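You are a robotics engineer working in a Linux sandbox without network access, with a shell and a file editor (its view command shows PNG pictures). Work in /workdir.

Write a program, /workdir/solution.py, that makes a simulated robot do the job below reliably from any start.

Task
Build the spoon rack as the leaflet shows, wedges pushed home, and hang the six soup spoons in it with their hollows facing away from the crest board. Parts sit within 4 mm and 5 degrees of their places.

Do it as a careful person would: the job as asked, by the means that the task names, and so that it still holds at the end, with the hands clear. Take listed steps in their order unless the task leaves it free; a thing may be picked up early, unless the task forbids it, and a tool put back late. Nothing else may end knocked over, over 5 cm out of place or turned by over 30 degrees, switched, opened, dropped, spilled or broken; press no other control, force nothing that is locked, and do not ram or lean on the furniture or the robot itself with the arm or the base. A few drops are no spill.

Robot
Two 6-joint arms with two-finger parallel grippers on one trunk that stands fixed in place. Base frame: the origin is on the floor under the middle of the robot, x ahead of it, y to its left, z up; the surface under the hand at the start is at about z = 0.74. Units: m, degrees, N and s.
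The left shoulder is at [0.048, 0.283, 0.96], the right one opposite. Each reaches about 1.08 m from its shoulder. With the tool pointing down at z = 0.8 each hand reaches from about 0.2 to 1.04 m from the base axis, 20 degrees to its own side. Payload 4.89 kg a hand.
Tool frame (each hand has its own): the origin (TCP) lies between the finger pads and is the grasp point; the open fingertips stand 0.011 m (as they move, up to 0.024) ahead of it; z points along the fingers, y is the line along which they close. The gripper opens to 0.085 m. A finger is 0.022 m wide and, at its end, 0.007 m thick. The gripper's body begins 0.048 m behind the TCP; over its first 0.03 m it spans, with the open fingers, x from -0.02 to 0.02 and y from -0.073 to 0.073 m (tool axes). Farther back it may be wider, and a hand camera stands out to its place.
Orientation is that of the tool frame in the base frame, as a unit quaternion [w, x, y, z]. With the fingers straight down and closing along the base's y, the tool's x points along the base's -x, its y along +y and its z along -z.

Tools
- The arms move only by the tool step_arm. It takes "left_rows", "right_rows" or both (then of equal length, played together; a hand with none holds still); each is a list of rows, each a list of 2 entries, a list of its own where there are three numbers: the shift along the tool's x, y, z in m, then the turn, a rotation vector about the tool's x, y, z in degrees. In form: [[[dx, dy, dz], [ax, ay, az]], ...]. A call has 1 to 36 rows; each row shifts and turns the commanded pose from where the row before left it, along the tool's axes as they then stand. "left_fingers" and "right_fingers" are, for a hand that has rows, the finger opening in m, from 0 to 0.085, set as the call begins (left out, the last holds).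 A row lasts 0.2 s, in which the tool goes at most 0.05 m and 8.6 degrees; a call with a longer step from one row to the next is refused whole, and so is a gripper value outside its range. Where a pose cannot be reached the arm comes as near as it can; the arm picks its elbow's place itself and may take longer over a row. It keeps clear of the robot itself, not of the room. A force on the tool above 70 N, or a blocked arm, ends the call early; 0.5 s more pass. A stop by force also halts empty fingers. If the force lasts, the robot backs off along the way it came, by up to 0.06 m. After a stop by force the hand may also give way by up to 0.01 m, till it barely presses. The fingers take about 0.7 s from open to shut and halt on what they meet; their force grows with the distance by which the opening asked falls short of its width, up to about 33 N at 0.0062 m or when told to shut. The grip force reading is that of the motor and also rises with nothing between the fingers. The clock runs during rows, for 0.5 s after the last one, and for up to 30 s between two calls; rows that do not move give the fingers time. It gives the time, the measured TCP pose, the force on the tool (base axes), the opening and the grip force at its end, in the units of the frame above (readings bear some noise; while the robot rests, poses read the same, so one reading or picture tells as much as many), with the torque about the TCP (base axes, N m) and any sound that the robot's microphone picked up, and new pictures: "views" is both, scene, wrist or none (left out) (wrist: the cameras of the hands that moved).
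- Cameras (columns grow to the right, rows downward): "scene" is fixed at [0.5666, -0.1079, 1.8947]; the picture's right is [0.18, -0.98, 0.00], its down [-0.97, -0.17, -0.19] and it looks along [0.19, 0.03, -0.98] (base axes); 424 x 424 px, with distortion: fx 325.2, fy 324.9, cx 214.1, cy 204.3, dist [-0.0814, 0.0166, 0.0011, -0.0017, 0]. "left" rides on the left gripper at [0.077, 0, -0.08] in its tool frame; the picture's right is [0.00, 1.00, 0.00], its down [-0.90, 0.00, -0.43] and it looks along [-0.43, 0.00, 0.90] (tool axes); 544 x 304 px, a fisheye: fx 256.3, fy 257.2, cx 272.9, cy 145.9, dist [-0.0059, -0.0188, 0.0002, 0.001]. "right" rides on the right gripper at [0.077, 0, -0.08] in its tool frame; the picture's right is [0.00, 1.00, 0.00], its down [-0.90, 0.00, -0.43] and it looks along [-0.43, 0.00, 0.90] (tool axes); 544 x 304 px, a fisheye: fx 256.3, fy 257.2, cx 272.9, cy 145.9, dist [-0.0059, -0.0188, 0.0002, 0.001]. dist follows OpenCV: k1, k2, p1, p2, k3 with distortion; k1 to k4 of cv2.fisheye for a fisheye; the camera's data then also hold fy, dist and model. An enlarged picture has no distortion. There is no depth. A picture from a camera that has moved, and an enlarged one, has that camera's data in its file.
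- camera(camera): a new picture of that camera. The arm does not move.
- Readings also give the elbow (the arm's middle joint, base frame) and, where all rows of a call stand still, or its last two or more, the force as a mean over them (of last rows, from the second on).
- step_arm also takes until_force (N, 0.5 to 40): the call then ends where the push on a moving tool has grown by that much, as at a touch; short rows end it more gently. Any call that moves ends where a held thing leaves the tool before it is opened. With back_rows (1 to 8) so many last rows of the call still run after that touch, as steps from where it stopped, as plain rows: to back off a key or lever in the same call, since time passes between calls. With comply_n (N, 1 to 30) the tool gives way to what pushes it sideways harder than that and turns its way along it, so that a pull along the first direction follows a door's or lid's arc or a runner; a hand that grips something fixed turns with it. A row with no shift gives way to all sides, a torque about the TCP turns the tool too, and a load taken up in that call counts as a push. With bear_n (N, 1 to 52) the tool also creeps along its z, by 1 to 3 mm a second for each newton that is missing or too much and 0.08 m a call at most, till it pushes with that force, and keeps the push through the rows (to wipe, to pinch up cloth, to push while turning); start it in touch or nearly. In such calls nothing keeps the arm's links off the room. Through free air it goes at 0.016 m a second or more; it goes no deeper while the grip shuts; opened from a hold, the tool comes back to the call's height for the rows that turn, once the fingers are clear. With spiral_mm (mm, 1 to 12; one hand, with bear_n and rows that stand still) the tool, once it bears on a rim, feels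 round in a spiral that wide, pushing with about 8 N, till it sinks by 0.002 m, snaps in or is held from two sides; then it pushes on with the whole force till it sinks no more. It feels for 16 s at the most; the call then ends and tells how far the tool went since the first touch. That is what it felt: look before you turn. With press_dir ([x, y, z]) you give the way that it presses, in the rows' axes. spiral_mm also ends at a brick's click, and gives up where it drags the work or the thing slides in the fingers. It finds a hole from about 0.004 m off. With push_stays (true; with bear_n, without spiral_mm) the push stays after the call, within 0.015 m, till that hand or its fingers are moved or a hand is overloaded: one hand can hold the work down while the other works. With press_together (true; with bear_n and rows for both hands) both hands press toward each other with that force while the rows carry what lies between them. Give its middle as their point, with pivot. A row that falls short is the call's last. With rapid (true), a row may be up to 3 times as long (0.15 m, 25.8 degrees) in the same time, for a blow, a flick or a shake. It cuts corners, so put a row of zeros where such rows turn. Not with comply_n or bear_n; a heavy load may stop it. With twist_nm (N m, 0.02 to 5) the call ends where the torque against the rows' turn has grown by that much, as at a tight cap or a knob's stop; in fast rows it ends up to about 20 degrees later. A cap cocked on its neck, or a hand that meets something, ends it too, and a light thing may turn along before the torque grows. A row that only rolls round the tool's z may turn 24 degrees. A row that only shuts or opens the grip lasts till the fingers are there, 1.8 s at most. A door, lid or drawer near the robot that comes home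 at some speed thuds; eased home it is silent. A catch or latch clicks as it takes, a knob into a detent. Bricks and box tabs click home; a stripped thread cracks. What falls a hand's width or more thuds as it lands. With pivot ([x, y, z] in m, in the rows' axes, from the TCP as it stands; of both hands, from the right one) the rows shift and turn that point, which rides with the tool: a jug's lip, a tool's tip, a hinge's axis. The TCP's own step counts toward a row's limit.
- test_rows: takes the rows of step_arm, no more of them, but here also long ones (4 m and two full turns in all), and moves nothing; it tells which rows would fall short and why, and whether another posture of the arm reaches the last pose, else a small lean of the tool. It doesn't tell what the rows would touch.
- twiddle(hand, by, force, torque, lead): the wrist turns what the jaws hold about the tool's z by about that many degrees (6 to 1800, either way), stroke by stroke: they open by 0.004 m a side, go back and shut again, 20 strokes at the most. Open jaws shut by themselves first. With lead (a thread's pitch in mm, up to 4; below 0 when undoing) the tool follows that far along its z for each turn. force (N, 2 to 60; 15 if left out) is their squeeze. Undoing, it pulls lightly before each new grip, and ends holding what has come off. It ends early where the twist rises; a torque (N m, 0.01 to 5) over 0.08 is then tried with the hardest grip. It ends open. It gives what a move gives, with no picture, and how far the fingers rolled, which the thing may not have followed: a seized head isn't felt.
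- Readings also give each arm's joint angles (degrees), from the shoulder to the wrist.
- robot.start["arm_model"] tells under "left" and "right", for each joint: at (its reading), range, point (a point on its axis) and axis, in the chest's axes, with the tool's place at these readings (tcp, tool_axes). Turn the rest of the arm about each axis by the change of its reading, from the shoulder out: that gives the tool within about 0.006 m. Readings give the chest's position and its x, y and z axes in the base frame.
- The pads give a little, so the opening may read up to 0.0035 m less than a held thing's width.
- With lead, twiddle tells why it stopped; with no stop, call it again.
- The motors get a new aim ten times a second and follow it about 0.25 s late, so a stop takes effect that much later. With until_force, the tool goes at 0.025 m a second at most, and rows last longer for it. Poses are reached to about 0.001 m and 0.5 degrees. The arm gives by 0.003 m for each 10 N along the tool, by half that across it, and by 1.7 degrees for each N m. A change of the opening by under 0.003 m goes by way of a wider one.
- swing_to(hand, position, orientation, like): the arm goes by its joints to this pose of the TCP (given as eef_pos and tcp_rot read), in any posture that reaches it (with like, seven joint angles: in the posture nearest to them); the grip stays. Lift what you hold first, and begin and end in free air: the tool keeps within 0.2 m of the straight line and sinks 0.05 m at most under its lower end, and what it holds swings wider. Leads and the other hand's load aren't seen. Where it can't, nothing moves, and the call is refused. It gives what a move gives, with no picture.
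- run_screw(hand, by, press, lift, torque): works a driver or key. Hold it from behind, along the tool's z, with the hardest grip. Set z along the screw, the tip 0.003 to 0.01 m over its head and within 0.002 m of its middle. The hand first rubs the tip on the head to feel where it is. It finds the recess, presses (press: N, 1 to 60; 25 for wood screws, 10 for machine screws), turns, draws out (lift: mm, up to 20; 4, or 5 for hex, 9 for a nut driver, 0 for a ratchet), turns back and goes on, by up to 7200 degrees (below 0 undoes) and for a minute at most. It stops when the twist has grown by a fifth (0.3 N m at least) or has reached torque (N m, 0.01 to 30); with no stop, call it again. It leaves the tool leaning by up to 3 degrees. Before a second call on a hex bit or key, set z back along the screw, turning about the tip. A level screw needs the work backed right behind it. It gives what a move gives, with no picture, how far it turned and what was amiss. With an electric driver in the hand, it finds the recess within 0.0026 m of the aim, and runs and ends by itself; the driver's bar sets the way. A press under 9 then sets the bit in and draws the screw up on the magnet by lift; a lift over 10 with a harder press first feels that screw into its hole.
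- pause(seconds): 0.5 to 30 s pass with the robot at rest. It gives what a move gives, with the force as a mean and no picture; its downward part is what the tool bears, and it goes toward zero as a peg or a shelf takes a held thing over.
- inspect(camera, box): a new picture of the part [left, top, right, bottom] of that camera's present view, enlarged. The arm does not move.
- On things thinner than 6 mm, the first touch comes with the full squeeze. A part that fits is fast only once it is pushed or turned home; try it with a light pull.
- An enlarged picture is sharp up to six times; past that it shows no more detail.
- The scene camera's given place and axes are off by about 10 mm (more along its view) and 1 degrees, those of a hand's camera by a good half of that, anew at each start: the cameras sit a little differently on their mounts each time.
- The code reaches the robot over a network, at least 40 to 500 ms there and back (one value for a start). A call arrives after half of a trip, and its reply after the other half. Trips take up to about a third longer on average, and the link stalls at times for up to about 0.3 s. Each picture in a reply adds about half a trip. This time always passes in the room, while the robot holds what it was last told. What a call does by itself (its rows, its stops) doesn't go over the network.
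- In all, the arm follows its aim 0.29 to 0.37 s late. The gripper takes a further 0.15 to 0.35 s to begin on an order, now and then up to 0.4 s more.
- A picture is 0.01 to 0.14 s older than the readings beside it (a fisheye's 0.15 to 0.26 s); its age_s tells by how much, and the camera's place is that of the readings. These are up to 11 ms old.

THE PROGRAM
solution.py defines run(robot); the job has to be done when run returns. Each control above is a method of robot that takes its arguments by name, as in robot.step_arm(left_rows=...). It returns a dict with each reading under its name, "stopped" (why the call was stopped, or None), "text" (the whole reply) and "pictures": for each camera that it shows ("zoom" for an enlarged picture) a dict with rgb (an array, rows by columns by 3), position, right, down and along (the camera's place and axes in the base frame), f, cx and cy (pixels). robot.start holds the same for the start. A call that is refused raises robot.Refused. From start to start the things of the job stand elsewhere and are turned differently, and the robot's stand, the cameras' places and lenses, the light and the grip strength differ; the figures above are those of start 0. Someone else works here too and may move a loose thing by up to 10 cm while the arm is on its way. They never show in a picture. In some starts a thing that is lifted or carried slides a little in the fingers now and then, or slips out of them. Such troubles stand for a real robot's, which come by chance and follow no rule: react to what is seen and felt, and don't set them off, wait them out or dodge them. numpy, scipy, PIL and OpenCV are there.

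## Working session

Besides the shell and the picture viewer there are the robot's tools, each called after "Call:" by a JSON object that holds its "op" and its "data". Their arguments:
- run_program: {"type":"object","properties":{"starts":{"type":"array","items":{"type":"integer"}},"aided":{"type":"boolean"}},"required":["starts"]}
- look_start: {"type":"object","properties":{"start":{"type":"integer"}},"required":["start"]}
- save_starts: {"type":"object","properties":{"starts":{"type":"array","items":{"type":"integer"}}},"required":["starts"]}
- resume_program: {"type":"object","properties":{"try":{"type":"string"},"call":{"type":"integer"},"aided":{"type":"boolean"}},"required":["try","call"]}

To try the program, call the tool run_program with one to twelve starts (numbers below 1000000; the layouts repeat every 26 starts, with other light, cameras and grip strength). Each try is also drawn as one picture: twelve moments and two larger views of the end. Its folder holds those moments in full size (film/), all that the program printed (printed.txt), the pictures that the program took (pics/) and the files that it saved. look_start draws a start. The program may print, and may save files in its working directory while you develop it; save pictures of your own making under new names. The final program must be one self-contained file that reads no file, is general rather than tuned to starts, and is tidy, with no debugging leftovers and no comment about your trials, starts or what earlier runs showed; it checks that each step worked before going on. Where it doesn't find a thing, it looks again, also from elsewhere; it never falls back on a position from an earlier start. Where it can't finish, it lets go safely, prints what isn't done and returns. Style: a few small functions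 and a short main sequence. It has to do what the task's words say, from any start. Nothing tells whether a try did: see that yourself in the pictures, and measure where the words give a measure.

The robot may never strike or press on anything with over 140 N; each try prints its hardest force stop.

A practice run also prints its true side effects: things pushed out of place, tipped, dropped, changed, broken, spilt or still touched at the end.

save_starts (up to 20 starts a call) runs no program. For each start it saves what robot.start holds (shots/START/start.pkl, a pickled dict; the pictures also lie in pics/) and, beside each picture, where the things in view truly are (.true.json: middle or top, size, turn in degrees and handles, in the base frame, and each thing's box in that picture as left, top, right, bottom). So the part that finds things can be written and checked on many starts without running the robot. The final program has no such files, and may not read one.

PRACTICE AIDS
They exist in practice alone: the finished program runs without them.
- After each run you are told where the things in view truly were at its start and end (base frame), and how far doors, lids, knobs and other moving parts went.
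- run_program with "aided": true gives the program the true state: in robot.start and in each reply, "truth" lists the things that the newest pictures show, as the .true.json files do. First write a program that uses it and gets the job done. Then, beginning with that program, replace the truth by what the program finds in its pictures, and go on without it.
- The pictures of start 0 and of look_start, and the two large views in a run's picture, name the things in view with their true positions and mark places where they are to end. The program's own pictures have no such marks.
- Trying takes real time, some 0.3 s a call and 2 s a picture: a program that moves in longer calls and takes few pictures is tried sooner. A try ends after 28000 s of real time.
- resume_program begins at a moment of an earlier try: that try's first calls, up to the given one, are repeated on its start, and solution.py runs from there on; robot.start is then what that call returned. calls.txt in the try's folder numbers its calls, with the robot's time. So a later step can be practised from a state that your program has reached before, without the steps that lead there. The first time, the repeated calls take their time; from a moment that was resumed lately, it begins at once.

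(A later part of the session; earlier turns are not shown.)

```bash
cd /workdir; cat src/10_geometry.py src/20_shapes.py
```

```text
"""Builds the spoon rack and hangs the six spoons in it.

Lengths are in mm and angles in degrees; a pose is a 4 x 4 matrix. The rack's frame lies in the middle of
the foot's top, with x along the foot, y towards the crest board and z up.
"""
import functools
import itertools

import cv2
import numpy as np
from numpy.linalg import inv, norm
from scipy import ndimage, optimize, spatial
from scipy.sparse import csgraph
from scipy.spatial.transform import Rotation

X, Y, Z = np.eye(3)
BENCH = 740


class Trouble(Exception):
    """A step did not work."""


# ---------------------------------------------------------------- poses

def pose(x=0, y=0, z=0, rx=0, ry=0, rz=0):
    """The pose with this origin and rotation vector."""
    result = np.eye(4)
    result[:3, :3] = Rotation.from_rotvec([rx, ry, rz], degrees=True).as_matrix()
    result[:3, 3] = x, y, z
    return result


def frame(origin, y, z):
    """The pose with this origin and z axis whose y axis is nearest to y."""
    z = unit(z)
    x = unit(np.cross(y, z))
    result = np.eye(4)
    result[:3] = np.column_stack([x, np.cross(z, x), z, origin])
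    return result


def numbers(transform):
    """The six numbers that pose() makes this transform from."""
    return np.r_[transform[:3, 3], Rotation.from_matrix(transform[:3, :3]).as_rotvec(degrees=True)]


def unit(vector):
    return vector / np.maximum(norm(vector, axis=-1, keepdims=True), 1e-9)


def heading(angle):
    return np.array([np.cos(np.radians(angle)), np.sin(np.radians(angle)), 0])


def carry(transform, points):
    return np.asarray(points) @ transform[:3, :3].T + transform[:3, 3]


def shifted(transform, shift):
    result = transform.copy()
    result[..., :3, 3] += shift
    return result


def apart(first, second):
    """Distance and angle between two poses."""
    step = numbers(inv(first) @ second)
    return norm(step[:3]), norm(step[3:])


def remoteness(first, second, weight=1):
    """How far poses lie apart, with a degree counted as 2 mm and their distance by this weight."""
    return norm((first - second)[..., :3, :] * (81, 81, 81, weight), axis=(-2, -1))


def between(first, second, step, turn=7.5):
    """Poses along the straight way from first to second, the first left out."""
    whole = numbers(inv(first) @ second)
    count = int(max(norm(whole[:3]) / step, norm(whole[3:]) / turn) + 1 - 1e-6) or 1
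    return [first @ pose(*whole * (i + 1) / count) for i in range(count)]


def passing(points, target):
    """For each two points, how near the straight way between them comes to the target."""
    products = (points - target) @ (points - target).T
    squares = np.diag(products)[:, None]
    towards, length = squares - products, squares + squares.T - 2 * products + 1e-6
    share = np.clip(towards / length, 0, 1)
    return np.sqrt(np.maximum(squares - 2 * share * towards + share ** 2 * length, 0))


def levelled(transform):
    """The pose rolled about its x axis till its y axis is level."""
    across = np.cross(Z, transform[:3, 0])
    return frame(transform[:3, 3], across, np.cross(transform[:3, 0], across))


def roll(transform):
    """The angle by which the pose is rolled about its x axis."""
    return numbers(inv(levelled(transform)) @ transform)[3]


def flat(transform, height):
    """The pose laid level at this height over the bench."""
    return pose(*transform[:2, 3], BENCH + height, rz=yaw(transform))


def tilt(transform):
    return np.degrees(np.arccos(np.clip(transform[2, 2], -1, 1)))


def yaw(transform):
    return np.degrees(np.arctan2(transform[1, 0], transform[0, 0]))


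# ---------------------------------------------------------------- the parts

class Field:
    """Signed distance to a region of a plane that is given as a raster."""

    def __init__(self, inside, corner, cell):
        self.corner, self.cell = np.asarray(corner, float), cell
        outer, inner = (cv2.distanceTransform(m.astype(np.uint8), cv2.DIST_L2, 0) for m in (~inside, inside))
        self.values = np.float16(np.minimum(np.where(inside, 0.5 - inner, outer - 0.5) * cell, 2000))

    def __call__(self, points):
        x, y = ((points[..., axis] - self.corner[axis]) / self.cell for axis in (0, 1))
        row, column = (np.clip(index, 0, size - 1) for index, size in zip((y, x), self.values.shape))
        return self.values[np.int32(row + 0.5), np.int32(column + 0.5)] + np.hypot(x - column, y - row) * self.cell


def extruded(flat, across):
    """Distance to a solid, from the distances to its outline and to its faces."""
    return np.hypot(np.maximum(flat, 0), np.maximum(across, 0)) + np.minimum(np.maximum(flat, across), 0)


BOWL_SECTION = np.array([(1, 6), (0, 5), (4, -1), (10.5, -6)])
HANDLE_SECTION = np.array([(2, 3), (0, 0.8), (0.4, -4), (2.2, -6)])


class Shape:
    """A board cut to outlines (counterclockwise) with holes; plane places the outlines in the part's frame.

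    A spoon has a bowl of some radius, and a rounded section.
    """

    def __init__(self, name, material, outlines, thick, holes=(), plane=pose(), bowl=0, two_ended=False):
        self.name, self.material, self.thick, self.plane, self.bowl = name, material, thick, plane, bowl
        self.turns = [pose(), pose(rz=180)] if two_ended else [pose()]
        outlines = np.array(outlines, float)
        loops = [*outlines] + [np.array(hole, float)[::-1] for hole in holes]
        self.low, self.high = np.r_[outlines.min((0, 1)), -thick / 2], np.r_[outlines.max((0, 1)), thick / 2]
        self.centre, self.radius = carry(plane, (self.low + self.high) / 2), norm(self.high - self.low) / 2
        corner = self.low[:2] - 40
        inside = np.zeros(np.rint((self.high[:2] + 40 - corner) * 4).astype(int)[::-1], np.uint8)
        cv2.fillPoly(inside, [np.rint((loop - corner) * 64).astype(np.int32) for loop in loops], 1, shift=4)
        self.field = Field(inside > 0, corner, 0.25)
        edges = np.array([edge for loop in loops for edge in self.edges(loop)]) @ plane[:3, :3].T
        self.points, self.tangents, self.faces = edges[:, 0] + plane[:3, 3], edges[:, 1], edges[:, 2:]
        rim = np.array([np.r_[a + (b - a) * t, z] for loop in outlines for a, b in zip(loop, np.roll(loop, -1, 0))
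                        for t in np.arange(0, 1, 8 / max(norm(b - a), 1e-6)) for z in (-thick / 2, thick / 2)])
        self.balls = np.c_[carry(plane, rim), np.zeros(len(rim))]

    def section(self, x):
        """The corners of the section at the outline, from the top down: how far in each lies, and how high."""
        if not self.bowl:
            return np.array([(0, self.thick / 2), (0, -self.thick / 2)])
        share = np.interp(x / self.bowl, (0.5, 1.6), (0, 1))
        return (1 - share) * BOWL_SECTION + share * HANDLE_SECTION

    def edges(self, loop):
        """Samples of the edges of a loop: point, tangent and the normals of the two faces that meet there."""
        loop = np.c_[loop, np.zeros(len(loop))]
        for before, a, b in zip(np.roll(loop, 1, 0), loop, np.roll(loop, -1, 0)):
            along, last, count = unit(b - a), unit(a - before), int(norm(b - a) / 2.5 + (0.8 if self.bowl else -0.3))
            out = np.cross(along, Z)
            for point in a + np.outer(np.arange(count) + 0.5, b - a) / max(count, 1):
                corners = point + self.section(point[0]) @ [-out, Z]
                faces = [Z, *unit(np.cross(np.diff(corners, axis=0), along)), -Z]
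                yield from zip(corners, itertools.repeat(along), faces, faces[1:])
            if along @ last < 0.8 and not self.bowl:
                for t in np.linspace(-0.3, 0.3, max(3, int(self.thick / 8))):
                    yield a + Z * self.thick * t, Z, np.cross(last, Z), out


class Thing:
    """A shape at a pose.

    seat is its place in the rack once it is there, and origin the pose it was last taken from. awry tells that it has
    to be laid down and gripped anew before it can go in the rack, relays how often that was done.
    """

    def __init__(self, shape, where):
        self.shape, self.pose, self.origin, self.seat, self.awry, self.relays = shape, where, where, None, False, 0

    @property
    def centre(self):
        return carry(self.pose, self.shape.centre)

    def distance(self, points):
        local = carry(inv(self.pose @ self.shape.plane), points)
        return extruded(self.shape.field(local), abs(local[..., 2]) - self.shape.thick / 2)

    def hides(self, points, eye):
        """Which points lie behind this thing as seen from the eye."""
        sight, middle = points - eye, self.centre - eye
        hidden = (middle ** 2).sum(-1) - (sight * middle).sum(-1) ** 2 / (sight ** 2).sum(-1) < self.shape.radius ** 2
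        back = inv(self.pose @ self.shape.plane)
        start, ray = carry(back, points[hidden]), 1e-9 - sight[hidden] @ back[:3, :3].T
        bounds = np.stack([self.shape.low - start, self.shape.high - start]) / ray
        enter, leave = np.maximum(bounds.min(0).max(1), 0), np.minimum(bounds.max(0).min(1), 1)
        inside = (leave - enter) * norm(ray, axis=1) > 0.5
        steps = np.linspace(enter[inside], leave[inside], 24)[..., None]
        inside[inside] = self.shape.field(start[inside] + steps * ray[inside]).min(0) < -0.4
        hidden[hidden] = inside
        return hidden


def box(width, height, x=0, y=0, corner=0):
    """Outline of a rectangle with rounded corners."""
    arcs = [(q, a) for q in range(4) for a in ((0, 30, 60, 90) if corner else (45,))]
    return [np.sign(heading(90 * q + 45)[:2]) * (width / 2 - corner, height / 2 - corner)
            + corner * heading(90 * q + a)[:2] + (x, y) for q, a in arcs]


def mirrored(half):
    """Outline from its upper half, which runs from right to left."""
    return list(half) + [(x, -y) for x, y in half[::-1] if y]


def spoon_outline(radius, stem):
    """Outline with the bowl's middle at the origin and the handle along x."""
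    return [mirrored(stem + [tuple(heading(a)[:2] * (radius + 1.5 * (a > 90), radius)) for a in range(70, 180, 10)]
                     + [(-radius - 1.5, 0)])]


def tenon(y, z):
    return [(y + 13, z), (y + 13, z + 32.5), (y + 10.5, z + 35), (y - 10.5, z + 35), (y - 13, z + 32.5), (y - 13, z)]


SPAN, LOW_Y, HIGH_Y, CREST_Y = 100, -40, 14.5, 56
FOOT = Shape("foot", "oak", [box(250, 148, corner=7)], 22, [box(10.6, 80.8, x) for x in (-SPAN, SPAN)],
             pose(z=-11), two_ended=True)
SIDE = Shape("side", "oak",
             [[(-66, 0), (-40, 0), (-40, -18.5), (-38.5, -20), (38.5, -20), (40, -18.5), (40, 0), (70, 0), (70, 190),
               (62.5, 190), (60.5, 188), (60.5, 165), (51.5, 165), (51.5, 188), (49.5, 190), (42.3, 190), (42.3, 138),
               *tenon(HIGH_Y, 138), (-15.5, 138), (-15.5, 88), *tenon(LOW_Y, 88), (-66, 88)]],
             10, [box(12, 13.5, LOW_Y, 106.3), box(12, 13.5, HIGH_Y, 156.3)], frame((0, 0, 0), Z, X))
SHELF = Shape("shelf", "oak", [box(270, 44, corner=4)], 12,
              [box(11.5, 27.3, x) for x in (-SPAN, SPAN)] + [box(20.3, 14.1, x) for x in (-55, 0, 55)], two_ended=True)
WEDGE = Shape("wedge", "walnut", [mirrored([(24, 3.9), (-24, 7)])], 12)
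CREST = Shape("crest board", "oak",
              [[(-125, 0), (-108, 0), (-105.8, 2.5), (-105.8, 15), (-94.2, 15), (-94.2, 2.5), (-92, 0), (92, 0),
                (94.2, 2.5), (94.2, 15), (105.8, 15), (105.8, 2.5), (108, 0), (125, 0)]
               + [(x, 88 - 23 * (x / 125) ** 2) for x in np.linspace(125, -125, 21)]],
              8, plane=frame((0, 0, 0), Z, -Y), two_ended=True)
LONG_SPOON = Shape("long ash spoon", "ash",
                   spoon_outline(23, [(146.5, 0), (146, 5), (143.5, 7.3), (139, 8), (115, 7.5), (75, 6), (48, 4.9),
                                      (41, 5.2), (35, 6.8), (30, 9.8), (23, 14.8), (15, 19.3)]), 12, bowl=23)
SHORT_SPOON = Shape("short cherry spoon", "cherry",
                    spoon_outline(20.5, [(102.2, 0), (101.7, 4.6), (99.5, 6.8), (95, 7.4), (75, 6.9), (50, 5.4),
                                         (37, 4.7), (31, 5.3), (27, 7.3), (23, 10.5), (19, 14), (13, 17.5)]),
                    12, bowl=20.5)
STAND = Shape("stand", "oak", [box(220, 120)], 27, plane=pose(z=-13.5), two_ended=True)
RESTS = {Shape("spoon rest", "walnut", [box(210, gauge + 12)], 6, [box(186, gauge - 12)], two_ended=True):
         Shape("rest's rails", "walnut", [box(220, 14, 0, y) for y in (-gauge / 2, gauge / 2)], 14) for gauge in (79, 109.5)}
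LEAFLET = Shape("leaflet", "paper", [[(-7, 0), (230, 0), (155, 249)]], 425, plane=frame((0, 0, 0), Z, -Y))
LEAFLET_HEM = Shape("leaflet's hem", "paper", [box(14, 425)], 1, two_ended=True)
FOOTPRINTS = {shape: Shape("footprint", "oak", [box(*size)], 1, two_ended=True)
              for shape, size in ((SIDE, (12, 130)), (CREST, (250, 10)))}
SMALL = (WEDGE, LONG_SPOON, SHORT_SPOON)
# For a part that may come to lie overturned, seen from its usual pose on the bench: the pose it then has, and one in
# which to let it go so that it falls into the usual one.
OVERTURNED = {WEDGE: (pose(z=-0.55, rx=90) @ pose(rz=-3.7), pose(z=7, rx=25)),
              **dict.fromkeys(SMALL[1:], (pose(z=0.5, rx=180) @ pose(ry=-1.7), pose(x=-10, z=17, ry=-58)))}
GROUPS = {STAND: [(STAND, pose()), (SIDE, pose()), (SIDE, pose(x=80)), (CREST, pose(x=-80, z=-20, rz=90))],
          LEAFLET_HEM: [(LEAFLET, pose())], **{base: [(base, pose()), (RESTS[base], pose(z=4))] for base in RESTS},
          FOOTPRINTS[SIDE]: [(SIDE, pose(z=19.5))], FOOTPRINTS[CREST]: [(CREST, pose(z=-0.5))]}


def attitudes(shape, where, height=0):
    """The poses in which a part can lie at this place and heading, on a level surface so high over the bench."""
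    usual = flat(where, height + shape.thick / 2)
    return [usual] + [usual @ lying for lying in OVERTURNED.get(shape, ())[:1]]


def laid(shape, where, height=0):
    """The nearest of those poses."""
    return min(attitudes(shape, where, height), key=lambda attitude: remoteness(attitude, where))
```

```bash
cd /workdir; cat src/30_vision.py src/40_arms.py
```

```text
# ---------------------------------------------------------------- pictures

MOUNT = frame((77, 0, -80), (-0.903, 0, -0.43), (-0.43, 0, 0.903))
UNCALIBRATED = (9, 9, 6, 1, 1, 2)
# Logarithms of red/green, blue/green and brightness, less those of the bench top: the mean and the spread.
COLOURS = {"oak": ((0.42, -0.29, 0.1), (0.09, 0.15, 0.7)), "walnut": ((0.32, -0.01, -0.4), (0.11, 0.1, 0.5)),
           "ash": ((0.27, -0.12, 0.5), (0.08, 0.12, 0.37)), "cherry": ((0.57, -0.34, 0.1), (0.09, 0.12, 0.5)),
           "paper": ((0.17, 0.11, 0.6), (0.08, 0.08, 0.3)), "bench": ((0, 0, -0.2), (0.08, 0.09, 0.9))}


def log_colours(rgb):
    logs = np.log(cv2.GaussianBlur(rgb.astype(np.float32), (0, 0), 0.6) + 4)
    return np.stack([logs[..., 0] - logs[..., 1], logs[..., 2] - logs[..., 1], logs[..., 1]], -1)


def bench_colour(colours):
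    """The median colour of the green pixels and their share."""
    red, blue, light = np.moveaxis(colours, -1, 0)
    green = (light > 3.6) & (blue < 0.03) & (red + blue < -0.15) & (red < -0.08)
    return (np.median(colours[green], 0) if green.any() else np.array([-0.15, -0.11, 4.7])), green.mean()


class Lens:
    """What is known of a camera: the colour it gives the bench, and its error of place, turn and scale (%)."""

    def __init__(self, picture):
        self.bench, self.error, self.calibrated = bench_colour(log_colours(picture["rgb"]))[0], np.zeros(7), False


class View:
    """A picture and the place it was taken from; a hand camera's view knows its tool pose and fingers."""

    def __init__(self, picture, lens, tcp=None, fingers=np.zeros((0, 4))):
        self.picture, self.lens = picture, lens
        self.nominal = frame(np.array(picture["position"]) * 1000, picture["down"], np.array(picture["along"]))
        self.tool = self.nominal @ inv(MOUNT)
        if tcp is not None:
            self.tool[:3, 3] = tcp
            self.nominal = self.tool @ MOUNT
        self.fingers = np.c_[carry(self.tool, fingers[:, :3]), fingers[:, 3]]
        colours = log_colours(picture["rgb"])
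        own, share = bench_colour(colours)
        self.colours = (colours - np.r_[lens.bench[:2], (own if share > 0.03 else lens.bench)[2]]).astype(np.float32)
        self.levels = (picture["rgb"].astype(np.float32) / 255) ** 1.4 * 300
        self.usable = cv2.blur(picture["rgb"].max(-1), (5, 5)) > 6
        self.usable = cv2.erode(self.usable.astype(np.float32), np.ones((7, 7)), borderValue=0)
        for (column, row), ball in zip(self.pixels(self.fingers[:, :3]), self.fingers):
            radius = picture["f"] * (ball[3] + 1.5) / norm(ball[:3] - self.eye)
            if abs(column) + abs(row) < 5000:
                cv2.circle(self.usable, (int(column), int(row)), int(radius), 0, -1)

    @property
    def eye(self):
        return carry(self.nominal, self.lens.error[:3])

    def pixels(self, points, error=None):
        error, picture = self.lens.error if error is None else error, self.picture
        local = carry(inv(self.nominal @ pose(*error[:6])), points)
        flat = local[..., :2] / np.maximum(local[..., 2:], 1e-3)
        radius = norm(flat, axis=-1, keepdims=True) + 1e-9
        if picture.get("model") == "fisheye":
            angle = np.arctan(radius)
            flat = flat / radius * angle * np.polyval(np.r_[picture["dist"][::-1], 1], angle ** 2)
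        elif "dist" in picture:
            k1, k2, p1, p2 = picture["dist"][:4]
            skew = 2 * flat * (flat @ [p2, p1])[..., None] + radius ** 2 * [p2, p1]
            flat = flat * (1 + k1 * radius ** 2 + k2 * radius ** 4) + skew
        focal = np.array([picture["f"], picture.get("fy", picture["f"])]) * (1 + error[6] / 100)
        return np.clip(flat * focal + (picture["cx"], picture["cy"]), -1e4, 1e4)

    def likeness(self, material):
        """For each pixel, from 0 to 1, how like this material it looks; where red is clipped, it may be redder."""
        mean, spread = np.float32(COLOURS[material])
        off = (self.colours - mean) / spread
        clipped = (self.picture["rgb"][..., 0] > 247) & (self.picture["rgb"][..., 2] < 215) & (off[..., 0] < 0)
        off[clipped, 0] /= 3
        return np.minimum(1.4 * np.exp(-0.5 * (off ** 2).sum(-1)), 1)


def sample(image, pixels):
    """The image at a two-dimensional array of pixel positions."""
    return cv2.remap(np.asarray(image, np.float32), pixels.astype(np.float32), None, cv2.INTER_LINEAR)


def lattice(low, high, cell, height):
    columns, rows = np.meshgrid(np.arange(low[0], high[0], cell), np.arange(low[1], high[1], cell))
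    return np.stack([columns, rows, np.full(columns.shape, float(height))], -1)


def plan_view(views, material, points, hiding=()):
    """The likeness to a material at these points, mostly from the nearest view, and the highest in any view.

    Both are -1 where no view shows the point.
    """
    total, weight = np.zeros((2,) + points.shape[:2])
    highest = weight - 1
    for view in views:
        pixels, far = view.pixels(points), norm(points - view.eye, axis=-1)
        shown = (sample(view.usable, pixels) > 0.9) & (far < 800)
        for thing in hiding:
            shown[shown] = ~thing.hides(points[shown], view.eye)
        trust, likeness = shown * (300 / far) ** 6, sample(view.likeness(material), pixels)
        total, weight = total + trust * likeness, weight + trust
        highest = np.maximum(highest, np.where(shown, likeness, -1))
    return np.where(weight > 0, total / np.maximum(weight, 1e-9), -1), highest


def matches(shape, image, cell):
    """Places in a plan view where the shape's outline fits, the best first: the score up to 1, x, y and angle."""
    half = int((shape.radius + 12) / cell)
    points = lattice((-half * cell,) * 2, ((half + 0.5) * cell,) * 2, cell, 0)
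    middle, image = (shape.low + shape.high) / 2, np.pad(np.where(image < 0, 0.3, image), half)
    best, angles = -1.0, 0.0
    for angle in np.arange(0, 360 / len(shape.turns), 7.5 if shape.radius < 40 else 4):
        away = shape.field(carry(pose(*middle, rz=-angle), points))
        inside, border = away < 0, (away > 1.5) & (away < 11)
        score = cv2.matchTemplate(np.float32(image), np.float32(inside / inside.sum() - border / border.sum()), cv2.TM_CCORR)
        best, angles = np.maximum(score, best), np.where(score > best, angle, angles)
    peaks = np.argwhere((best == ndimage.maximum_filter(best, int(22 / cell))) & (best > 0.25))
    return sorted([(best[row, column], column * cell, row * cell, angles[row, column]) for row, column in peaks])[::-1]


class Edges:
    """The edges of some things that a view should show, and how the picture changes across each."""

    def __init__(self, view, things, others, reach):
        self.view, self.offsets = view, np.arange(-reach, reach + 0.1, 0.5)
        points, tangents = np.concatenate([self.facing(thing) for thing in things], 1)
        shown = sample(view.usable, view.pixels(points)[None])[0] > 0.9 if len(points) else np.zeros(0, bool)
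        for other in others + [thing for thing in things if not thing.shape.bowl]:
            shown[shown] = ~other.hides(points[shown], view.eye)
        self.points, self.pixels = points[shown], view.pixels(points[shown])
        along = view.pixels(self.points + tangents[shown]) - self.pixels
        self.normals = unit(along[:, ::-1] * (1, -1))
        self.weights = np.clip(norm(along, axis=1), 0.1, 1)
        self.slopes = np.zeros((0, len(self.offsets)))
        if shown.any():
            steps = np.arange(-reach - 0.5, reach + 0.6, 0.5)[:, None]
            across = self.pixels[:, None] + steps * self.normals[:, None]
            profile = sum(sample(view.levels, across + k * unit(along)[:, None]) for k in (-1.5, 0, 1.5)) / 3
            change = norm(profile[:, 2:] - profile[:, :-2], axis=2) * (sample(view.usable, across)[:, 1:-1] > 0.9)
            self.slopes = change / (12 + 0.06 * profile[:, 1:-1].mean(2))
            for a, b in spatial.cKDTree(self.pixels).query_pairs(2.5):
                if norm(self.points[a] - self.points[b]) > 6:
                    self.weights[[a, b]] = np.minimum(self.weights[[a, b]], 0.3)

    def facing(self, thing):
        shape = thing.shape
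        towards = unit(carry(inv(thing.pose), self.view.eye) - shape.points)
        first, second = np.einsum("nfk,nk->fn", shape.faces, towards)
        chosen = first * second < 0 if shape.bowl else np.maximum(first, second) > 0.03
        return carry(thing.pose, shape.points[chosen]), shape.tangents[chosen] @ thing.pose[:3, :3].T

    def nearest(self):
        """For each edge sample the offset of the picture's edge and how marked it is."""
        rows = np.arange(len(self.slopes))
        index = np.argmax((self.slopes * np.exp(-0.7 * (self.offsets / self.offsets[-1]) ** 2))[:, 1:-1], 1) + 1
        before, peak, after = (self.slopes[rows, index + k] for k in (-1, 0, 1))
        fine = np.clip(0.5 * (before - after) / np.minimum(before - 2 * peak + after, -1e-6), -1, 1)
        return self.offsets[index] + 0.5 * fine, np.clip((peak - 0.12) / 0.3, 0, 1) * (peak >= np.maximum(before, after))


class Fit:
    """Moves things as one piece, about and along the axes of a pivot, till their edges lie on those in the views.

    Afterwards support is the share of the edges found, seen their length in samples, and motion what was done.
    """

    def __init__(self, things, views, spread, others=(), pivot=None):
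        self.things, self.views, self.spread = things, views, np.array(spread, float)
        self.others = [other for other in others if other not in things]
        self.pivot = things[0].pose @ pose(*things[0].shape.centre) if pivot is None else pivot
        self.start, self.state = [thing.pose for thing in things], np.zeros(6)
        self.motion, self.support, self.seen = np.eye(4), 0, 0
        edges, rates = self.observe(2)
        if len(rates) < 12:
            return
        reach = np.clip(np.percentile(norm(rates * self.spread, axis=1), 80) * 2.5, 4, 60)
        self.search(*self.observe(np.ceil(reach)))
        for reach in (5, 3, 2.5, 2.5):
            self.refine(*self.observe(reach), reach / 4)

    def moved(self, state):
        return self.pivot @ pose(*state) @ inv(self.pivot)

    def place(self, state):
        self.state, self.motion = state, self.moved(state)
        for thing, start in zip(self.things, self.start):
            thing.pose = self.motion @ start

    def observe(self, reach):
        """The edges in all views, and by how many pixels each moves across itself with each of the six numbers."""
        edges = [Edges(view, self.things, self.others, reach) for view in self.views]
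        steps = [self.moved(self.state + 0.1 * axis) @ inv(self.motion) for axis in np.eye(6)]
        rates = [np.stack([((e.view.pixels(carry(step, e.points)) - e.pixels) * e.normals).sum(1) * 10
                           for step in steps], 1) for e in edges]
        return edges, np.concatenate(rates)

    def search(self, edges, rates):
        """Draws poses ever closer round those whose edges match best."""
        slopes, weights = (np.concatenate([getattr(e, name) for e in edges]) for name in ("slopes", "weights"))
        every = slice(None, None, len(slopes) // 500 + 1)
        slopes, weights, rates = slopes[every], weights[every], rates[every] * self.spread
        marks = slopes / (slopes + 0.6)
        marks = np.pad(marks - marks.mean(1, keepdims=True), ((0, 0), (1, 1))) * weights[:, None]
        width, random = marks.shape[1], np.random.default_rng(0)
        draws = random.normal(size=(4000, 6)) * 1.2
        for blur in np.geomspace(max(width / 24, 2), 1.5, 6):
            blurred = ndimage.gaussian_filter1d(marks, blur, axis=1) * blur ** 0.5
            index = np.clip(np.rint(2 * draws @ rates.T + width // 2), 0, width - 1).astype(int)
            score = blurred[np.arange(len(marks)), index].sum(1) / weights.sum() - 0.004 * (draws ** 2).sum(1)
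            best = draws[np.argsort(-score)[:40]]
            pairs = best[random.integers(40, size=(3, 1500))]
            draws = np.r_[best, pairs[0] + 0.5 * (pairs[1] - pairs[2]) * random.random((1500, 1))]
        self.place(best[0] * self.spread)

    def refine(self, edges, rates, scale):
        offsets, marked = np.concatenate([e.nearest() for e in edges], 1)
        weights, step = np.concatenate([e.weights for e in edges]), np.zeros(6)
        rates, state = rates * self.spread, self.state / np.maximum(self.spread, 1e-9)
        for _ in range(5):
            trust = weights * marked / (1 + ((offsets - rates @ step) / scale) ** 2)
            step = np.linalg.solve(rates.T * trust @ rates + np.eye(6), rates.T @ (trust * offsets) - state)
        self.place(self.state + step * self.spread)
        self.seen = weights.sum()
        self.support = (weights * marked * (abs(offsets - rates @ step) < 1.3)).sum() / max(self.seen, 8)


def calibrate(views, foot):
    """Finds the errors of the hand cameras, and the foot's pose, from views of the foot from many sides."""
    sightings, foot.pose = [], flat(foot.pose, FOOT.thick)
    for view in views:
        alone = Thing(FOOT, foot.pose)
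        if Fit([alone], [view], UNCALIBRATED).support > 0.45:
            edges = Edges(view, [alone], [], 2.5)
            offsets, marked = edges.nearest()
            good = marked * edges.weights > 0.4
            found = edges.pixels + offsets[:, None] * edges.normals
            sightings.append((view, carry(inv(alone.pose), edges.points[good]), found[good], edges.normals[good]))
    lenses = list(dict.fromkeys(view.lens for view in views))

    def misses(state):
        where, errors = foot.pose @ pose(*state[:2], rz=state[2]), state[3:].reshape(-1, 7)
        pixels = [((view.pixels(carry(where, points), errors[lenses.index(view.lens)]) - found) * normals).sum(1)
                  for view, points, found, normals in sightings]
        return np.concatenate(pixels + [(errors / (5, 5, 5, 0.6, 0.6, 0.6, 0.15)).ravel()])

    start = np.concatenate([np.zeros(3)] + [lens.error for lens in lenses])
    result = optimize.least_squares(misses, start, loss="soft_l1", f_scale=0.5)
    foot.pose = foot.pose @ pose(*result.x[:2], rz=result.x[2])
    for lens, error in zip(lenses, result.x[3:].reshape(-1, 7)):
        lens.error, lens.calibrated = error, sum(view.lens is lens for view, *_ in sightings) >= 4
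    return np.median(abs(result.fun))
# ---------------------------------------------------------------- the arms

SHOULDER, UPPER, FORE, OFFSET, WRIST, FLANGE = np.array([60, -420, 960]), 425, 392, 134, 100, 242
LIMITS = np.array([(-165, 165), (-90, 107), (8, 158), (-60, 268), (18, 162), (-172, 172)])
RAISE = np.array([0, 1, 0, 1, 0, 0])


def fingertip(opening):
    """How far the fingertips stand ahead of the tool's origin."""
    return np.sqrt(57 ** 2 - (opening / 2 - 5) ** 2) - 33


def gripper_balls(opening):
    """Balls (x, y, z, radius) in the tool's frame that fill the fingers and their links, then the rest."""
    half, tip, swing = opening / 2, fingertip(opening), opening / 85
    knuckle, elbow = np.array([half + 25, tip - 51]), np.array([55 + 7 * swing, -64 - 23 * swing])
    finger = [(x, half + y, tip, 0) for x in (-11, 11) for y in (0, 7)]
    finger += [(x, half + 3.5, tip - 3.5, 3.5) for x in (-7.5, 0, 7.5)]
    finger += [(x, half + 6.8, tip - z, 6.8) for x in (-5, 5) for z in (12, 21, 30)]
    finger += [(x, half + 9, tip - 44, 9) for x in (-11, 0, 11)] + [(x, *knuckle, 9) for x in (-6, 6)]
    finger += [(0, *(knuckle + (elbow - knuckle) * t), 14) for t in (0.5, 1)] + [(0, 22, -69, 22)]
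    body = [(0, 0, -69, 22), (0, 0, -112, 44), (0, 0, -150, 45), (0, 0, -195, 50), (-42, 0, -94, 20), (-42, 0, -112, 20),
            (81, 0, -99, 25), (56, 0, -112, 16)]
    return np.array(finger + [(x, -y, z, r) for x, y, z, r in finger] + body, float)


def placed(poses, balls):
    """The balls carried by each of the poses."""
    points = balls[..., :3] @ np.swapaxes(poses[..., :3, :3], -1, -2) + poses[..., None, :3, 3]
    return np.concatenate([points, np.broadcast_to(balls[..., 3:], points.shape[:-1] + (1,))], -1)


def folded(tools, links):
    """Whether the gripper's knuckles or camera come too near the arm's own forearm and wrist."""
    bulges = placed(tools, np.array([(0, 62, -87, 14), (0, -62, -87, 14), (-42, 0, -94, 20), (81, 0, -99, 25)]))
    bulges, links = bulges[..., None, :], links[..., None, 5:15, :]
    return (norm((bulges - links)[..., :3], axis=-1) - (bulges + links)[..., 3]).min((-2, -1)) < 22


class Arm:
    """Kinematics of an arm in its usual posture; the left one mirrors the right. All methods take batches."""

    def __init__(self, name):
        self.name, self.mirror = name, np.diag([1, 1 if name == "right" else -1, 1, 1])

    def joints(self, tools):
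        """Joint angles for tool poses; out of reach, the elbow's angle is negative."""
        x, _, z, origin = np.moveaxis((self.mirror @ tools @ self.mirror)[..., :3, :], -1, 0)
        wrist = origin - FLANGE * z - SHOULDER
        away = np.maximum(norm(wrist[..., :2], axis=-1), OFFSET)
        pan = np.arctan2(wrist[..., 1], wrist[..., 0]) - np.arcsin(OFFSET / away)
        ahead = np.stack([np.cos(pan), np.sin(pan), 0 * pan], -1)
        pitch = np.arctan2(-(z * ahead).sum(-1), -z[..., 2])
        link = ahead * np.cos(pitch)[..., None] - Z * np.sin(pitch)[..., None]
        out, up = ((wrist - WRIST * link) * ahead).sum(-1), (wrist - WRIST * link)[..., 2]
        bend = (out ** 2 + up ** 2 - UPPER ** 2 - FORE ** 2) / (2 * UPPER * FORE)
        elbow = np.arccos(np.clip(bend, -1, 1)) - np.maximum(bend - 1, 0)
        lift = np.arctan2(out, up) - np.arctan2(FORE * np.sin(elbow), UPPER + FORE * np.cos(elbow))
        lean = np.arccos(np.clip((z * np.cross(Z, ahead)).sum(-1), -1, 1))
        spin = np.arctan2((x * np.cross(link, z)).sum(-1), -(x * link).sum(-1))
        return np.degrees(np.stack([pan, lift, elbow, lift + elbow - pitch, lean, spin], -1))

    @staticmethod
    def slack(joints):
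        """By how many degrees the joints stay within their limits."""
        return np.minimum(joints - LIMITS[:, 0], LIMITS[:, 1] - joints).min(-1)

    def chain(self, joints):
        """The tool poses at these joint angles, and balls that fill the arm."""
        pan, lift, elbow, wrist, lean, spin = np.moveaxis(np.radians(joints), -1, 0)[..., None]
        ahead, side = X * np.cos(pan) + Y * np.sin(pan), Y * np.cos(pan) - X * np.sin(pan)
        upper, fore, link = (ahead * np.sin(a) + Z * np.cos(a)
                             for a in (lift, lift + elbow, lift + elbow - wrist + np.pi / 2))
        z = np.cross(link, side) * -np.sin(lean) + side * np.cos(lean)
        x = np.cross(link, z) * np.sin(spin) - link * np.cos(spin)
        middle = SHOULDER + UPPER * upper
        end = middle + FORE * fore
        head = end + OFFSET * side + WRIST * link
        tools = np.zeros(x.shape[:-1] + (4, 4)) + np.eye(4)
        tools[..., :3, :] = np.stack([x, np.cross(z, x), z, head + FLANGE * z], -1)
        balls = [(SHOULDER + UPPER * t * upper + 138 * side, 66) for t in (0.3, 0.55, 0.8, 1)] + [(middle + 20 * side, 62)]
        balls += [(middle + FORE * t * fore + 7 * side, 46) for t in (0.15, 0.3, 0.45, 0.6, 0.75, 0.88)]
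        balls += [(end + s * side, 46) for s in (-15, 22, 60, 98)] + [(head - s * link, 46) for s in (0, 40, 80, 120)]
        balls += [(head + s * z, 46) for s in (-26, 22)]
        balls = np.stack([np.concatenate([point, 0 * pan + radius], -1) for point, radius in balls], -2)
        return self.mirror @ tools @ self.mirror, balls @ self.mirror
```

```bash
cd /workdir; cat src/50_hands.py src/55_views.py
```

```text
BACK, LIFT = 40, 34 * Z


class Hand(Arm):
    """An arm with its gripper and camera. aim is the pose last commanded, tool the one last read.

    load is the thing it holds, grasp the grip used for it, and hold the load's pose in the tool's frame.
    """

    def __init__(self, robot, room, name):
        super().__init__(name)
        self.robot, self.room, self.load, self.grasp, self.hold = robot, room, None, None, None
        self.lens = Lens(robot.start["pictures"][name])
        self.read(robot.start)
        self.aim, self.halt = self.tool, ""
        self.wait_at(self.tool)

    def wait_at(self, rest):
        """Makes this the pose in which the hand waits while the other works; idle fills the arm there."""
        balls = np.r_[self.chain(self.joints(rest))[1], placed(rest, gripper_balls(85))]
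        self.rest, self.idle = rest, balls[balls[:, 3] > 20]

    def read(self, reply):
        self.reply, self.tool = reply, pose(*np.array(reply[self.name + "_eef_pos"]) * 1000)
        self.tool[:3, :3] = Rotation.from_quat(np.roll(reply[self.name + "_tcp_rot"], -1)).as_matrix()
        self.width, self.force = reply[self.name + "_grip_width"] * 1000, np.array(reply[self.name + "_force"])
        if self.load:
            self.load.pose = self.tool @ self.hold

    def bulk(self, opening=0):
        """Balls in the tool's frame that fill the gripper, opened at least this far, and its load."""
        own = gripper_balls(max(opening, self.width))
        return np.r_[own, placed(self.hold, self.load.shape.balls)] if self.load else own

    def clearance(self, joints, bulk, things=None):
        """The least gap to the room, with these things in it, for each posture; -100 for one that is impossible."""
        able, things = self.slack(joints) > -4, things or self.room.without(self.load)
        gaps, bulk = np.full(able.shape, -100.0), np.broadcast_to(bulk, able.shape + bulk.shape[-2:])
        for first in range(0, able.sum(), 400):
            batch = tuple(index[first:first + 400] for index in np.nonzero(able))
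            tools, links = self.chain(joints[batch])
            balls = np.concatenate([links, placed(tools, bulk[batch])], -2)
            gaps[batch] = np.where(folded(tools, links), -100, self.room.clearance(balls, self, things))
        return gaps

    def follow(self, poses, opening=None, **options):
        """Commands these poses one after the other; tells whether the arm stopped on the way."""
        if opening is not None:
            options[self.name + "_fingers"] = float(np.clip(opening, 0, 85)) / 1000
        for first in range(0, len(poses), 36):
            path = np.array([self.aim, *poses[first:first + 36]])
            steps = [numbers(step) for step in inv(path[:-1]) @ path[1:]]
            rows = [[(step[:3] / 1000).tolist(), step[3:].tolist()] for step in steps]
            self.read(self.robot.step_arm(**{self.name + "_rows": rows}, **options))
            self.aim = path[-1]
            self.halt = self.reply["stopped"] or ("out of reach" if "out of reach" in self.reply["text"] else "")
            if self.halt:
                passed = [path[0]] + [p for a, b in zip(path, path[1:]) for p in between(a, b, 0.5, 0.5)]
                self.aim = min(passed, key=lambda p: np.dot(apart(p, self.tool), (1, 3)))
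            if "now the measured one" in self.halt or "out of reach" in self.halt:
                self.aim = self.tool
            if self.load and (self.width < 3 or "left the" in self.halt):
                lost, self.load = self.load, None
                lost.pose = lost.origin
                self.room.dropped.add(lost.shape)
                self.grip(self.grasp.opening)
                raise Trouble(f"the {lost.shape.name} slipped out of the {self.name} hand")
            if self.halt:
                return True
        return False

    def shift(self, vector, step=15, **options):
        """A straight move from the commanded pose; tells whether it was stopped."""
        return self.follow(between(self.aim, shifted(self.aim, vector), step), **options)

    def settle(self, goal, within=0.8, tip=pose()):
        """Corrects the aim till the tool, or a tip that it carries, is at a near goal; tells whether it was stopped."""
        for share in (1, 0.7, 0.6, 0.6, 0.6, 0.6):
            error = numbers(inv(self.tool @ tip) @ goal @ tip)
            if norm(error[:3]) < within and norm(error[3:]) < 0.7 * within:
                break
            if self.follow(between(self.aim, self.aim @ tip @ pose(*error * share) @ inv(tip), 4, 2), until_force=5):
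                return True
        return False

    def grip(self, opening):
        self.follow([self.aim], opening)

    def adopt(self, thing, grip):
        """Takes a thing on which the fingers have shut as the load; the pads have squared and centred it."""
        miss = numbers(inv(thing.pose @ grip.pose) @ self.tool)
        self.load, self.grasp, self.hold = thing, grip, inv(grip.hold @ pose(miss[0], 0, miss[2], ry=miss[4]))

    def release(self, opening):
        """Lets go and draws back along the fingers."""
        self.load = None
        self.grip(opening)
        self.shift(-BACK * self.aim[:3, 2], 10)

    def waypoints(self, ends):
        """Postures through which a way between two tool poses may lead: theirs, and more above and around them.

        With a load there are also postures that hold it low over the bench between them.
        """
        own, random = self.joints(ends), np.random.default_rng(0)
        backed = [self.joints(tools) for tools in (ends @ pose(z=-50), shifted(ends, 50 * Z), shifted(ends, 120 * Z))]
        spread = random.uniform(0.2, 1.3, (200, 1))
        drawn = own[0] + (own[1] - own[0]) * random.choice((0, 0.5, 1), (200, 1))
        drawn += spread * (random.normal(size=(200, 6)) * (12, 12, 20, 25, 20, 30) - 20 * RAISE)
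        nodes = np.concatenate([own, *backed, *(own - angle * RAISE for angle in (5, 12, 22, 36)), drawn])
        if not self.load:
            return nodes
        turned, gone = np.clip(random.uniform(-0.4, 1.2, (2, 200, 1)), 0, 1)
        tools = self.chain(own[0] + (own[1] - own[0]) * turned)[0]
        first, last = (ends @ self.hold)[:, :3] @ np.r_[self.load.shape.centre, 1]
        shifts = first + (last - first) * gone + random.normal(size=(200, 3)) * 70 * random.random((200, 1))
        shifts -= (tools @ self.hold)[:, :3] @ np.r_[self.load.shape.centre, 1]
        shifts[:, 2] = BENCH + 28 + random.exponential(60, 200) - placed(tools @ self.hold, self.load.shape.balls)[..., 2].min(1)
        return np.r_[nodes, self.joints(shifted(tools, shifts))]

    def risks(self, joints, plan):
        """How much it would matter if the load fell at these postures: from high, off the bench, on things in the plan."""
        if not self.load:
            return np.zeros(len(joints))
        points = placed(inv(self.room.bench) @ self.chain(joints)[0] @ self.hold, self.load.shape.balls[::3])[..., :3]
        middle = points.mean(1)
        return (np.maximum(points[..., 2].min(1) - 40, 0) / 25 + np.maximum(80 - middle[:, :2].min(1), 0) / 8
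                + (plan(middle) < 25))

    def route(self, goal, opening=0):
        """Tool poses along a short and safe free way to the goal, or None; it may be narrow only near its ends."""
        bulk, ends = self.bulk(opening), np.array([self.aim, goal])
        tight, margin = self.clearance(self.joints(ends), bulk), 13 if self.load and self.load.shape in FOOTPRINTS else 26
        plan = self.load and floor_plan(self.room, self.room.without(self.load))

        def free(joints):
            far = np.stack([remoteness(self.chain(joints)[0], end) for end in ends], 1)
            return self.clearance(joints, bulk) >= np.minimum((tight - 2 + 0.2 * np.maximum(far - 40, 0)).min(1), margin)

        nodes = self.waypoints(ends)
        nodes = nodes[free(nodes)]
        risks, places = self.risks(nodes, plan) / 2, self.chain(nodes)[0][:, :3, 3]
        lengths, risks, legs = spatial.distance.cdist(nodes, nodes), risks + risks[:, None], {}
        tolls, untried = np.full(lengths.shape, 8.0), np.ones(lengths.shape, bool)
        for attempt in range(600 if tight[1] > 5 else 0):
            caution = 0.5 ** (attempt / 140) ** 2
            distances, onward = csgraph.dijkstra(lengths * (1 + caution * risks) + tolls, True, 1, True)
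            if np.isinf(distances[0]):
                break
            way = [0]
            while way[-1] != 1:
                way.append(onward[way[-1]])
            for a, b in set(zip(way, way[1:])) - set(legs):
                leg = np.linspace(nodes[a], nodes[b], int(max(abs(nodes[b] - nodes[a]) / (1, 1, 1, 2, 2, 4))) + 2)
                blocked = [*leg[::6][~free(leg[::6])]] or [*leg[~free(leg)]]
                legs[a, b], both = leg, ([a, b], [b, a])
                untried[both], risks[both], tolls[both] = False, self.risks(leg, plan).mean(), np.inf if blocked else 8
                if blocked:
                    tolls += 20 * untried * (passing(places, self.chain(blocked[len(blocked) // 2])[0][:3, 3]) < 40)
            if (lengths * (1 + caution * risks) + tolls)[way[:-1], way[1:]].sum() <= distances[0] * (1.05 + attempt / 300):
                return self.paced(np.concatenate([legs[leg] for leg in zip(way, way[1:])]), bulk)
        return None

    def paced(self, joints, bulk):
        """Tool poses along these postures, one for each row, closer together where the way is narrow."""
        tools = self.chain(joints)[0]
        steps = remoteness(tools[1:], tools[:-1])
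        gone = np.r_[0, np.cumsum(steps)]
        pace = np.min(np.clip(0.7 * self.clearance(joints, bulk), 7, 46) + 0.3 * abs(gone - gone[:, None]), 1)
        turns = remoteness(tools[1:], tools[:-1], 0) / 16
        time = np.r_[0, np.cumsum(np.maximum(turns, steps / pace[1:]) + 1e-6)]
        times = np.linspace(0, time[-1], int(time[-1]) + 2)[1:]
        return list(self.chain(np.stack([np.interp(times, time, angles) for angles in joints.T], 1))[0])

    def go(self, goal, opening=None, poses=None, **options):
        """Moves to the goal through free air, with the other arm out of the way; tells whether a touch stopped it."""
        poses = poses or self.route(goal, opening or 0)
        if not poses:
            raise Trouble(f"no free way for the {self.name} arm")
        for other in self.room.hands:
            if other is not self and not other.resting():
                other.go(other.rest)
        poses = [p for a, b in zip([self.aim] + poses, poses) for p in between(a, b, 49, 8.4)]
        if self.follow(poses, opening, **options) and not options:
            raise Trouble(f"the {self.name} arm was stopped: {self.halt}")
        self.aim = self.aim @ pose(*numbers(inv(self.aim) @ self.tool) / 2)
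        return bool(self.halt)

    def resting(self):
        return max(apart(self.aim, self.rest)) < 8

    def withdraw(self):
        """Chooses a place to wait at that is well clear of the wall, and goes there."""
        postures = np.array([(pan, -12, 105, 95, 90, 0.0) for pan in range(-30, 61, 15)])
        rest = self.chain(postures[np.argmax(np.minimum(self.clearance(postures, self.bulk()), 50))])[0]
        self.go(rest)
        self.wait_at(rest)

    def look(self):
        """A picture from the hand's camera at rest."""
        self.follow([self.aim], views="wrist")
        return self.view(self.reply["pictures"][self.name])

    def view(self, picture):
        view = View(picture, self.lens, self.tool[:3, 3], gripper_balls(self.width)[:-4])
        self.tool = view.tool
        if self.load:
            self.load.pose = self.tool @ self.hold
        return view


class Room:
    """The bench, whose frame lies at its front right corner with x to the back, and all that stands on it.

    length is how far to the left the work reaches, wall how far to the right of the bench the arms may go. Of the
    things, rack lists the foot and what is built on it, and stock the stand and what came in it. misses lists the
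    tool poses at which a grip has failed, and dropped holds the shapes of which one has fallen.
    """

    def __init__(self, robot):
        self.things, self.rack, self.stock, self.layers, self.misses, self.dropped = [], [], [], [], [], set()
        self.hands = [Hand(robot, self, name) for name in ("left", "right")]
        self.bench, self.length, self.wall = pose(z=BENCH), None, -30

    def without(self, *things):
        return [thing for thing in self.things if thing not in things]

    def standing(self):
        """All things but the parts that lie about and their rests."""
        return [thing for thing in self.things if thing.seat or thing.shape not in (*LOOSE, *UNDERLAYS)]

    def working(self):
        return [hand for hand in self.hands if hand.lens.calibrated]

    def stocked(self):
        return [thing for thing in self.stock if not thing.seat and thing not in self.loads()]

    def loads(self):
        return [hand.load for hand in self.hands if hand.load]

    def clearance(self, balls, hand, things):
        """For each set of balls the least gap to the bench, the things, the wall at the right and the other arm.

        The arm's links, whose balls are the largest, need more room than the gripper.
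        """
        points, radii = balls[..., :3].reshape(-1, 3), balls[..., 3].ravel()
        local = carry(inv(self.bench), points)
        gaps = local[:, 2].copy()
        for field, height in self.layers:
            near = local[:, 2] - radii < height + 60
            gaps[near] = np.minimum(gaps[near], extruded(field(local[near]), local[near, 2] - height))
        low = np.flatnonzero(local[:, 2] - radii < 330)
        for thing, far in zip(things, spatial.distance.cdist([thing.centre for thing in things] + [X], points[low])):
            near = low[far - radii[low] < thing.shape.radius + 40]
            if len(near):
                gaps[near] = np.minimum(gaps[near], thing.distance(points[near]))
        gaps = np.minimum(gaps - 15 * (radii > 45), local[:, 1] + self.wall)
        idle, = (other.idle for other in self.hands if other is not hand)
        near = np.all((points > idle[:, :3].min(0) - 220) & (points < idle[:, :3].max(0) + 220), 1)
        gaps[near] = np.minimum(gaps[near], (spatial.distance.cdist(points[near], idle[:, :3]) - idle[:, 3]).min(1) - 45)
        return (gaps - radii).reshape(balls.shape[:-1]).min(-1)
# ---------------------------------------------------------------- where to look from

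def vantages(hand, target, distance, taken, wanted):
    """Free tool poses, with costs, whose camera faces the target and differs by wanted degrees from those taken."""
    ways = [Z] + [heading(a) * np.cos(up) + Z * np.sin(up) for up in np.radians((72, 56, 40)) for a in range(0, 360, 30)]
    cameras = np.array([frame(target + way * distance, heading(spin + 7), -way)
                        for way in ways for spin in range(0, 360, 30)])
    tools = cameras @ inv(MOUNT)
    joints = hand.joints(tools)
    costs = norm((joints - hand.joints(hand.aim)) * (2, 1, 0.5, 0.7, 1, 0.5), axis=1) / 8 + 25 * (1 + cameras[:, 2, 2])
    for view in taken:
        sideways = np.degrees(np.arccos(np.clip(cameras[:, :3, 2] @ unit(target - view.eye), -1, 1)))
        turned = np.degrees(Rotation.from_matrix(view.tool[:3, :3].T @ tools[:, :3, :3]).magnitude())
        costs += np.maximum(wanted - np.minimum(sideways, 45) - np.maximum(turned - 45, 0) * (wanted > 45), 0)
    for thing in hand.room.things:
        if thing is not hand.load and thing.distance(target) > 15:
            costs += 60 * np.repeat(thing.hides(target[None].repeat(len(ways), 0), cameras[::12, :3, 3]), 12)
    free = (hand.clearance(joints, hand.bulk()) > 18) & (hand.slack(joints) > 5)
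    return [(cost, hand, tool) for cost, tool in zip(costs[free], tools[free])]


def look_at(hands, target, distance, taken=(), wanted=45):
    """A view of the target from about this distance, with the handiest of the hands."""
    for farther in (1, 1.4, 1.9):
        options = [option for hand in hands for option in vantages(hand, target, distance * farther, taken, wanted)]
        for _, hand, tool in sorted(options, key=lambda option: option[0])[:3]:
            poses = hand.route(tool)
            if poses:
                hand.go(tool, poses=poses)
                return hand.look()
    raise Trouble("no place to look from")
```

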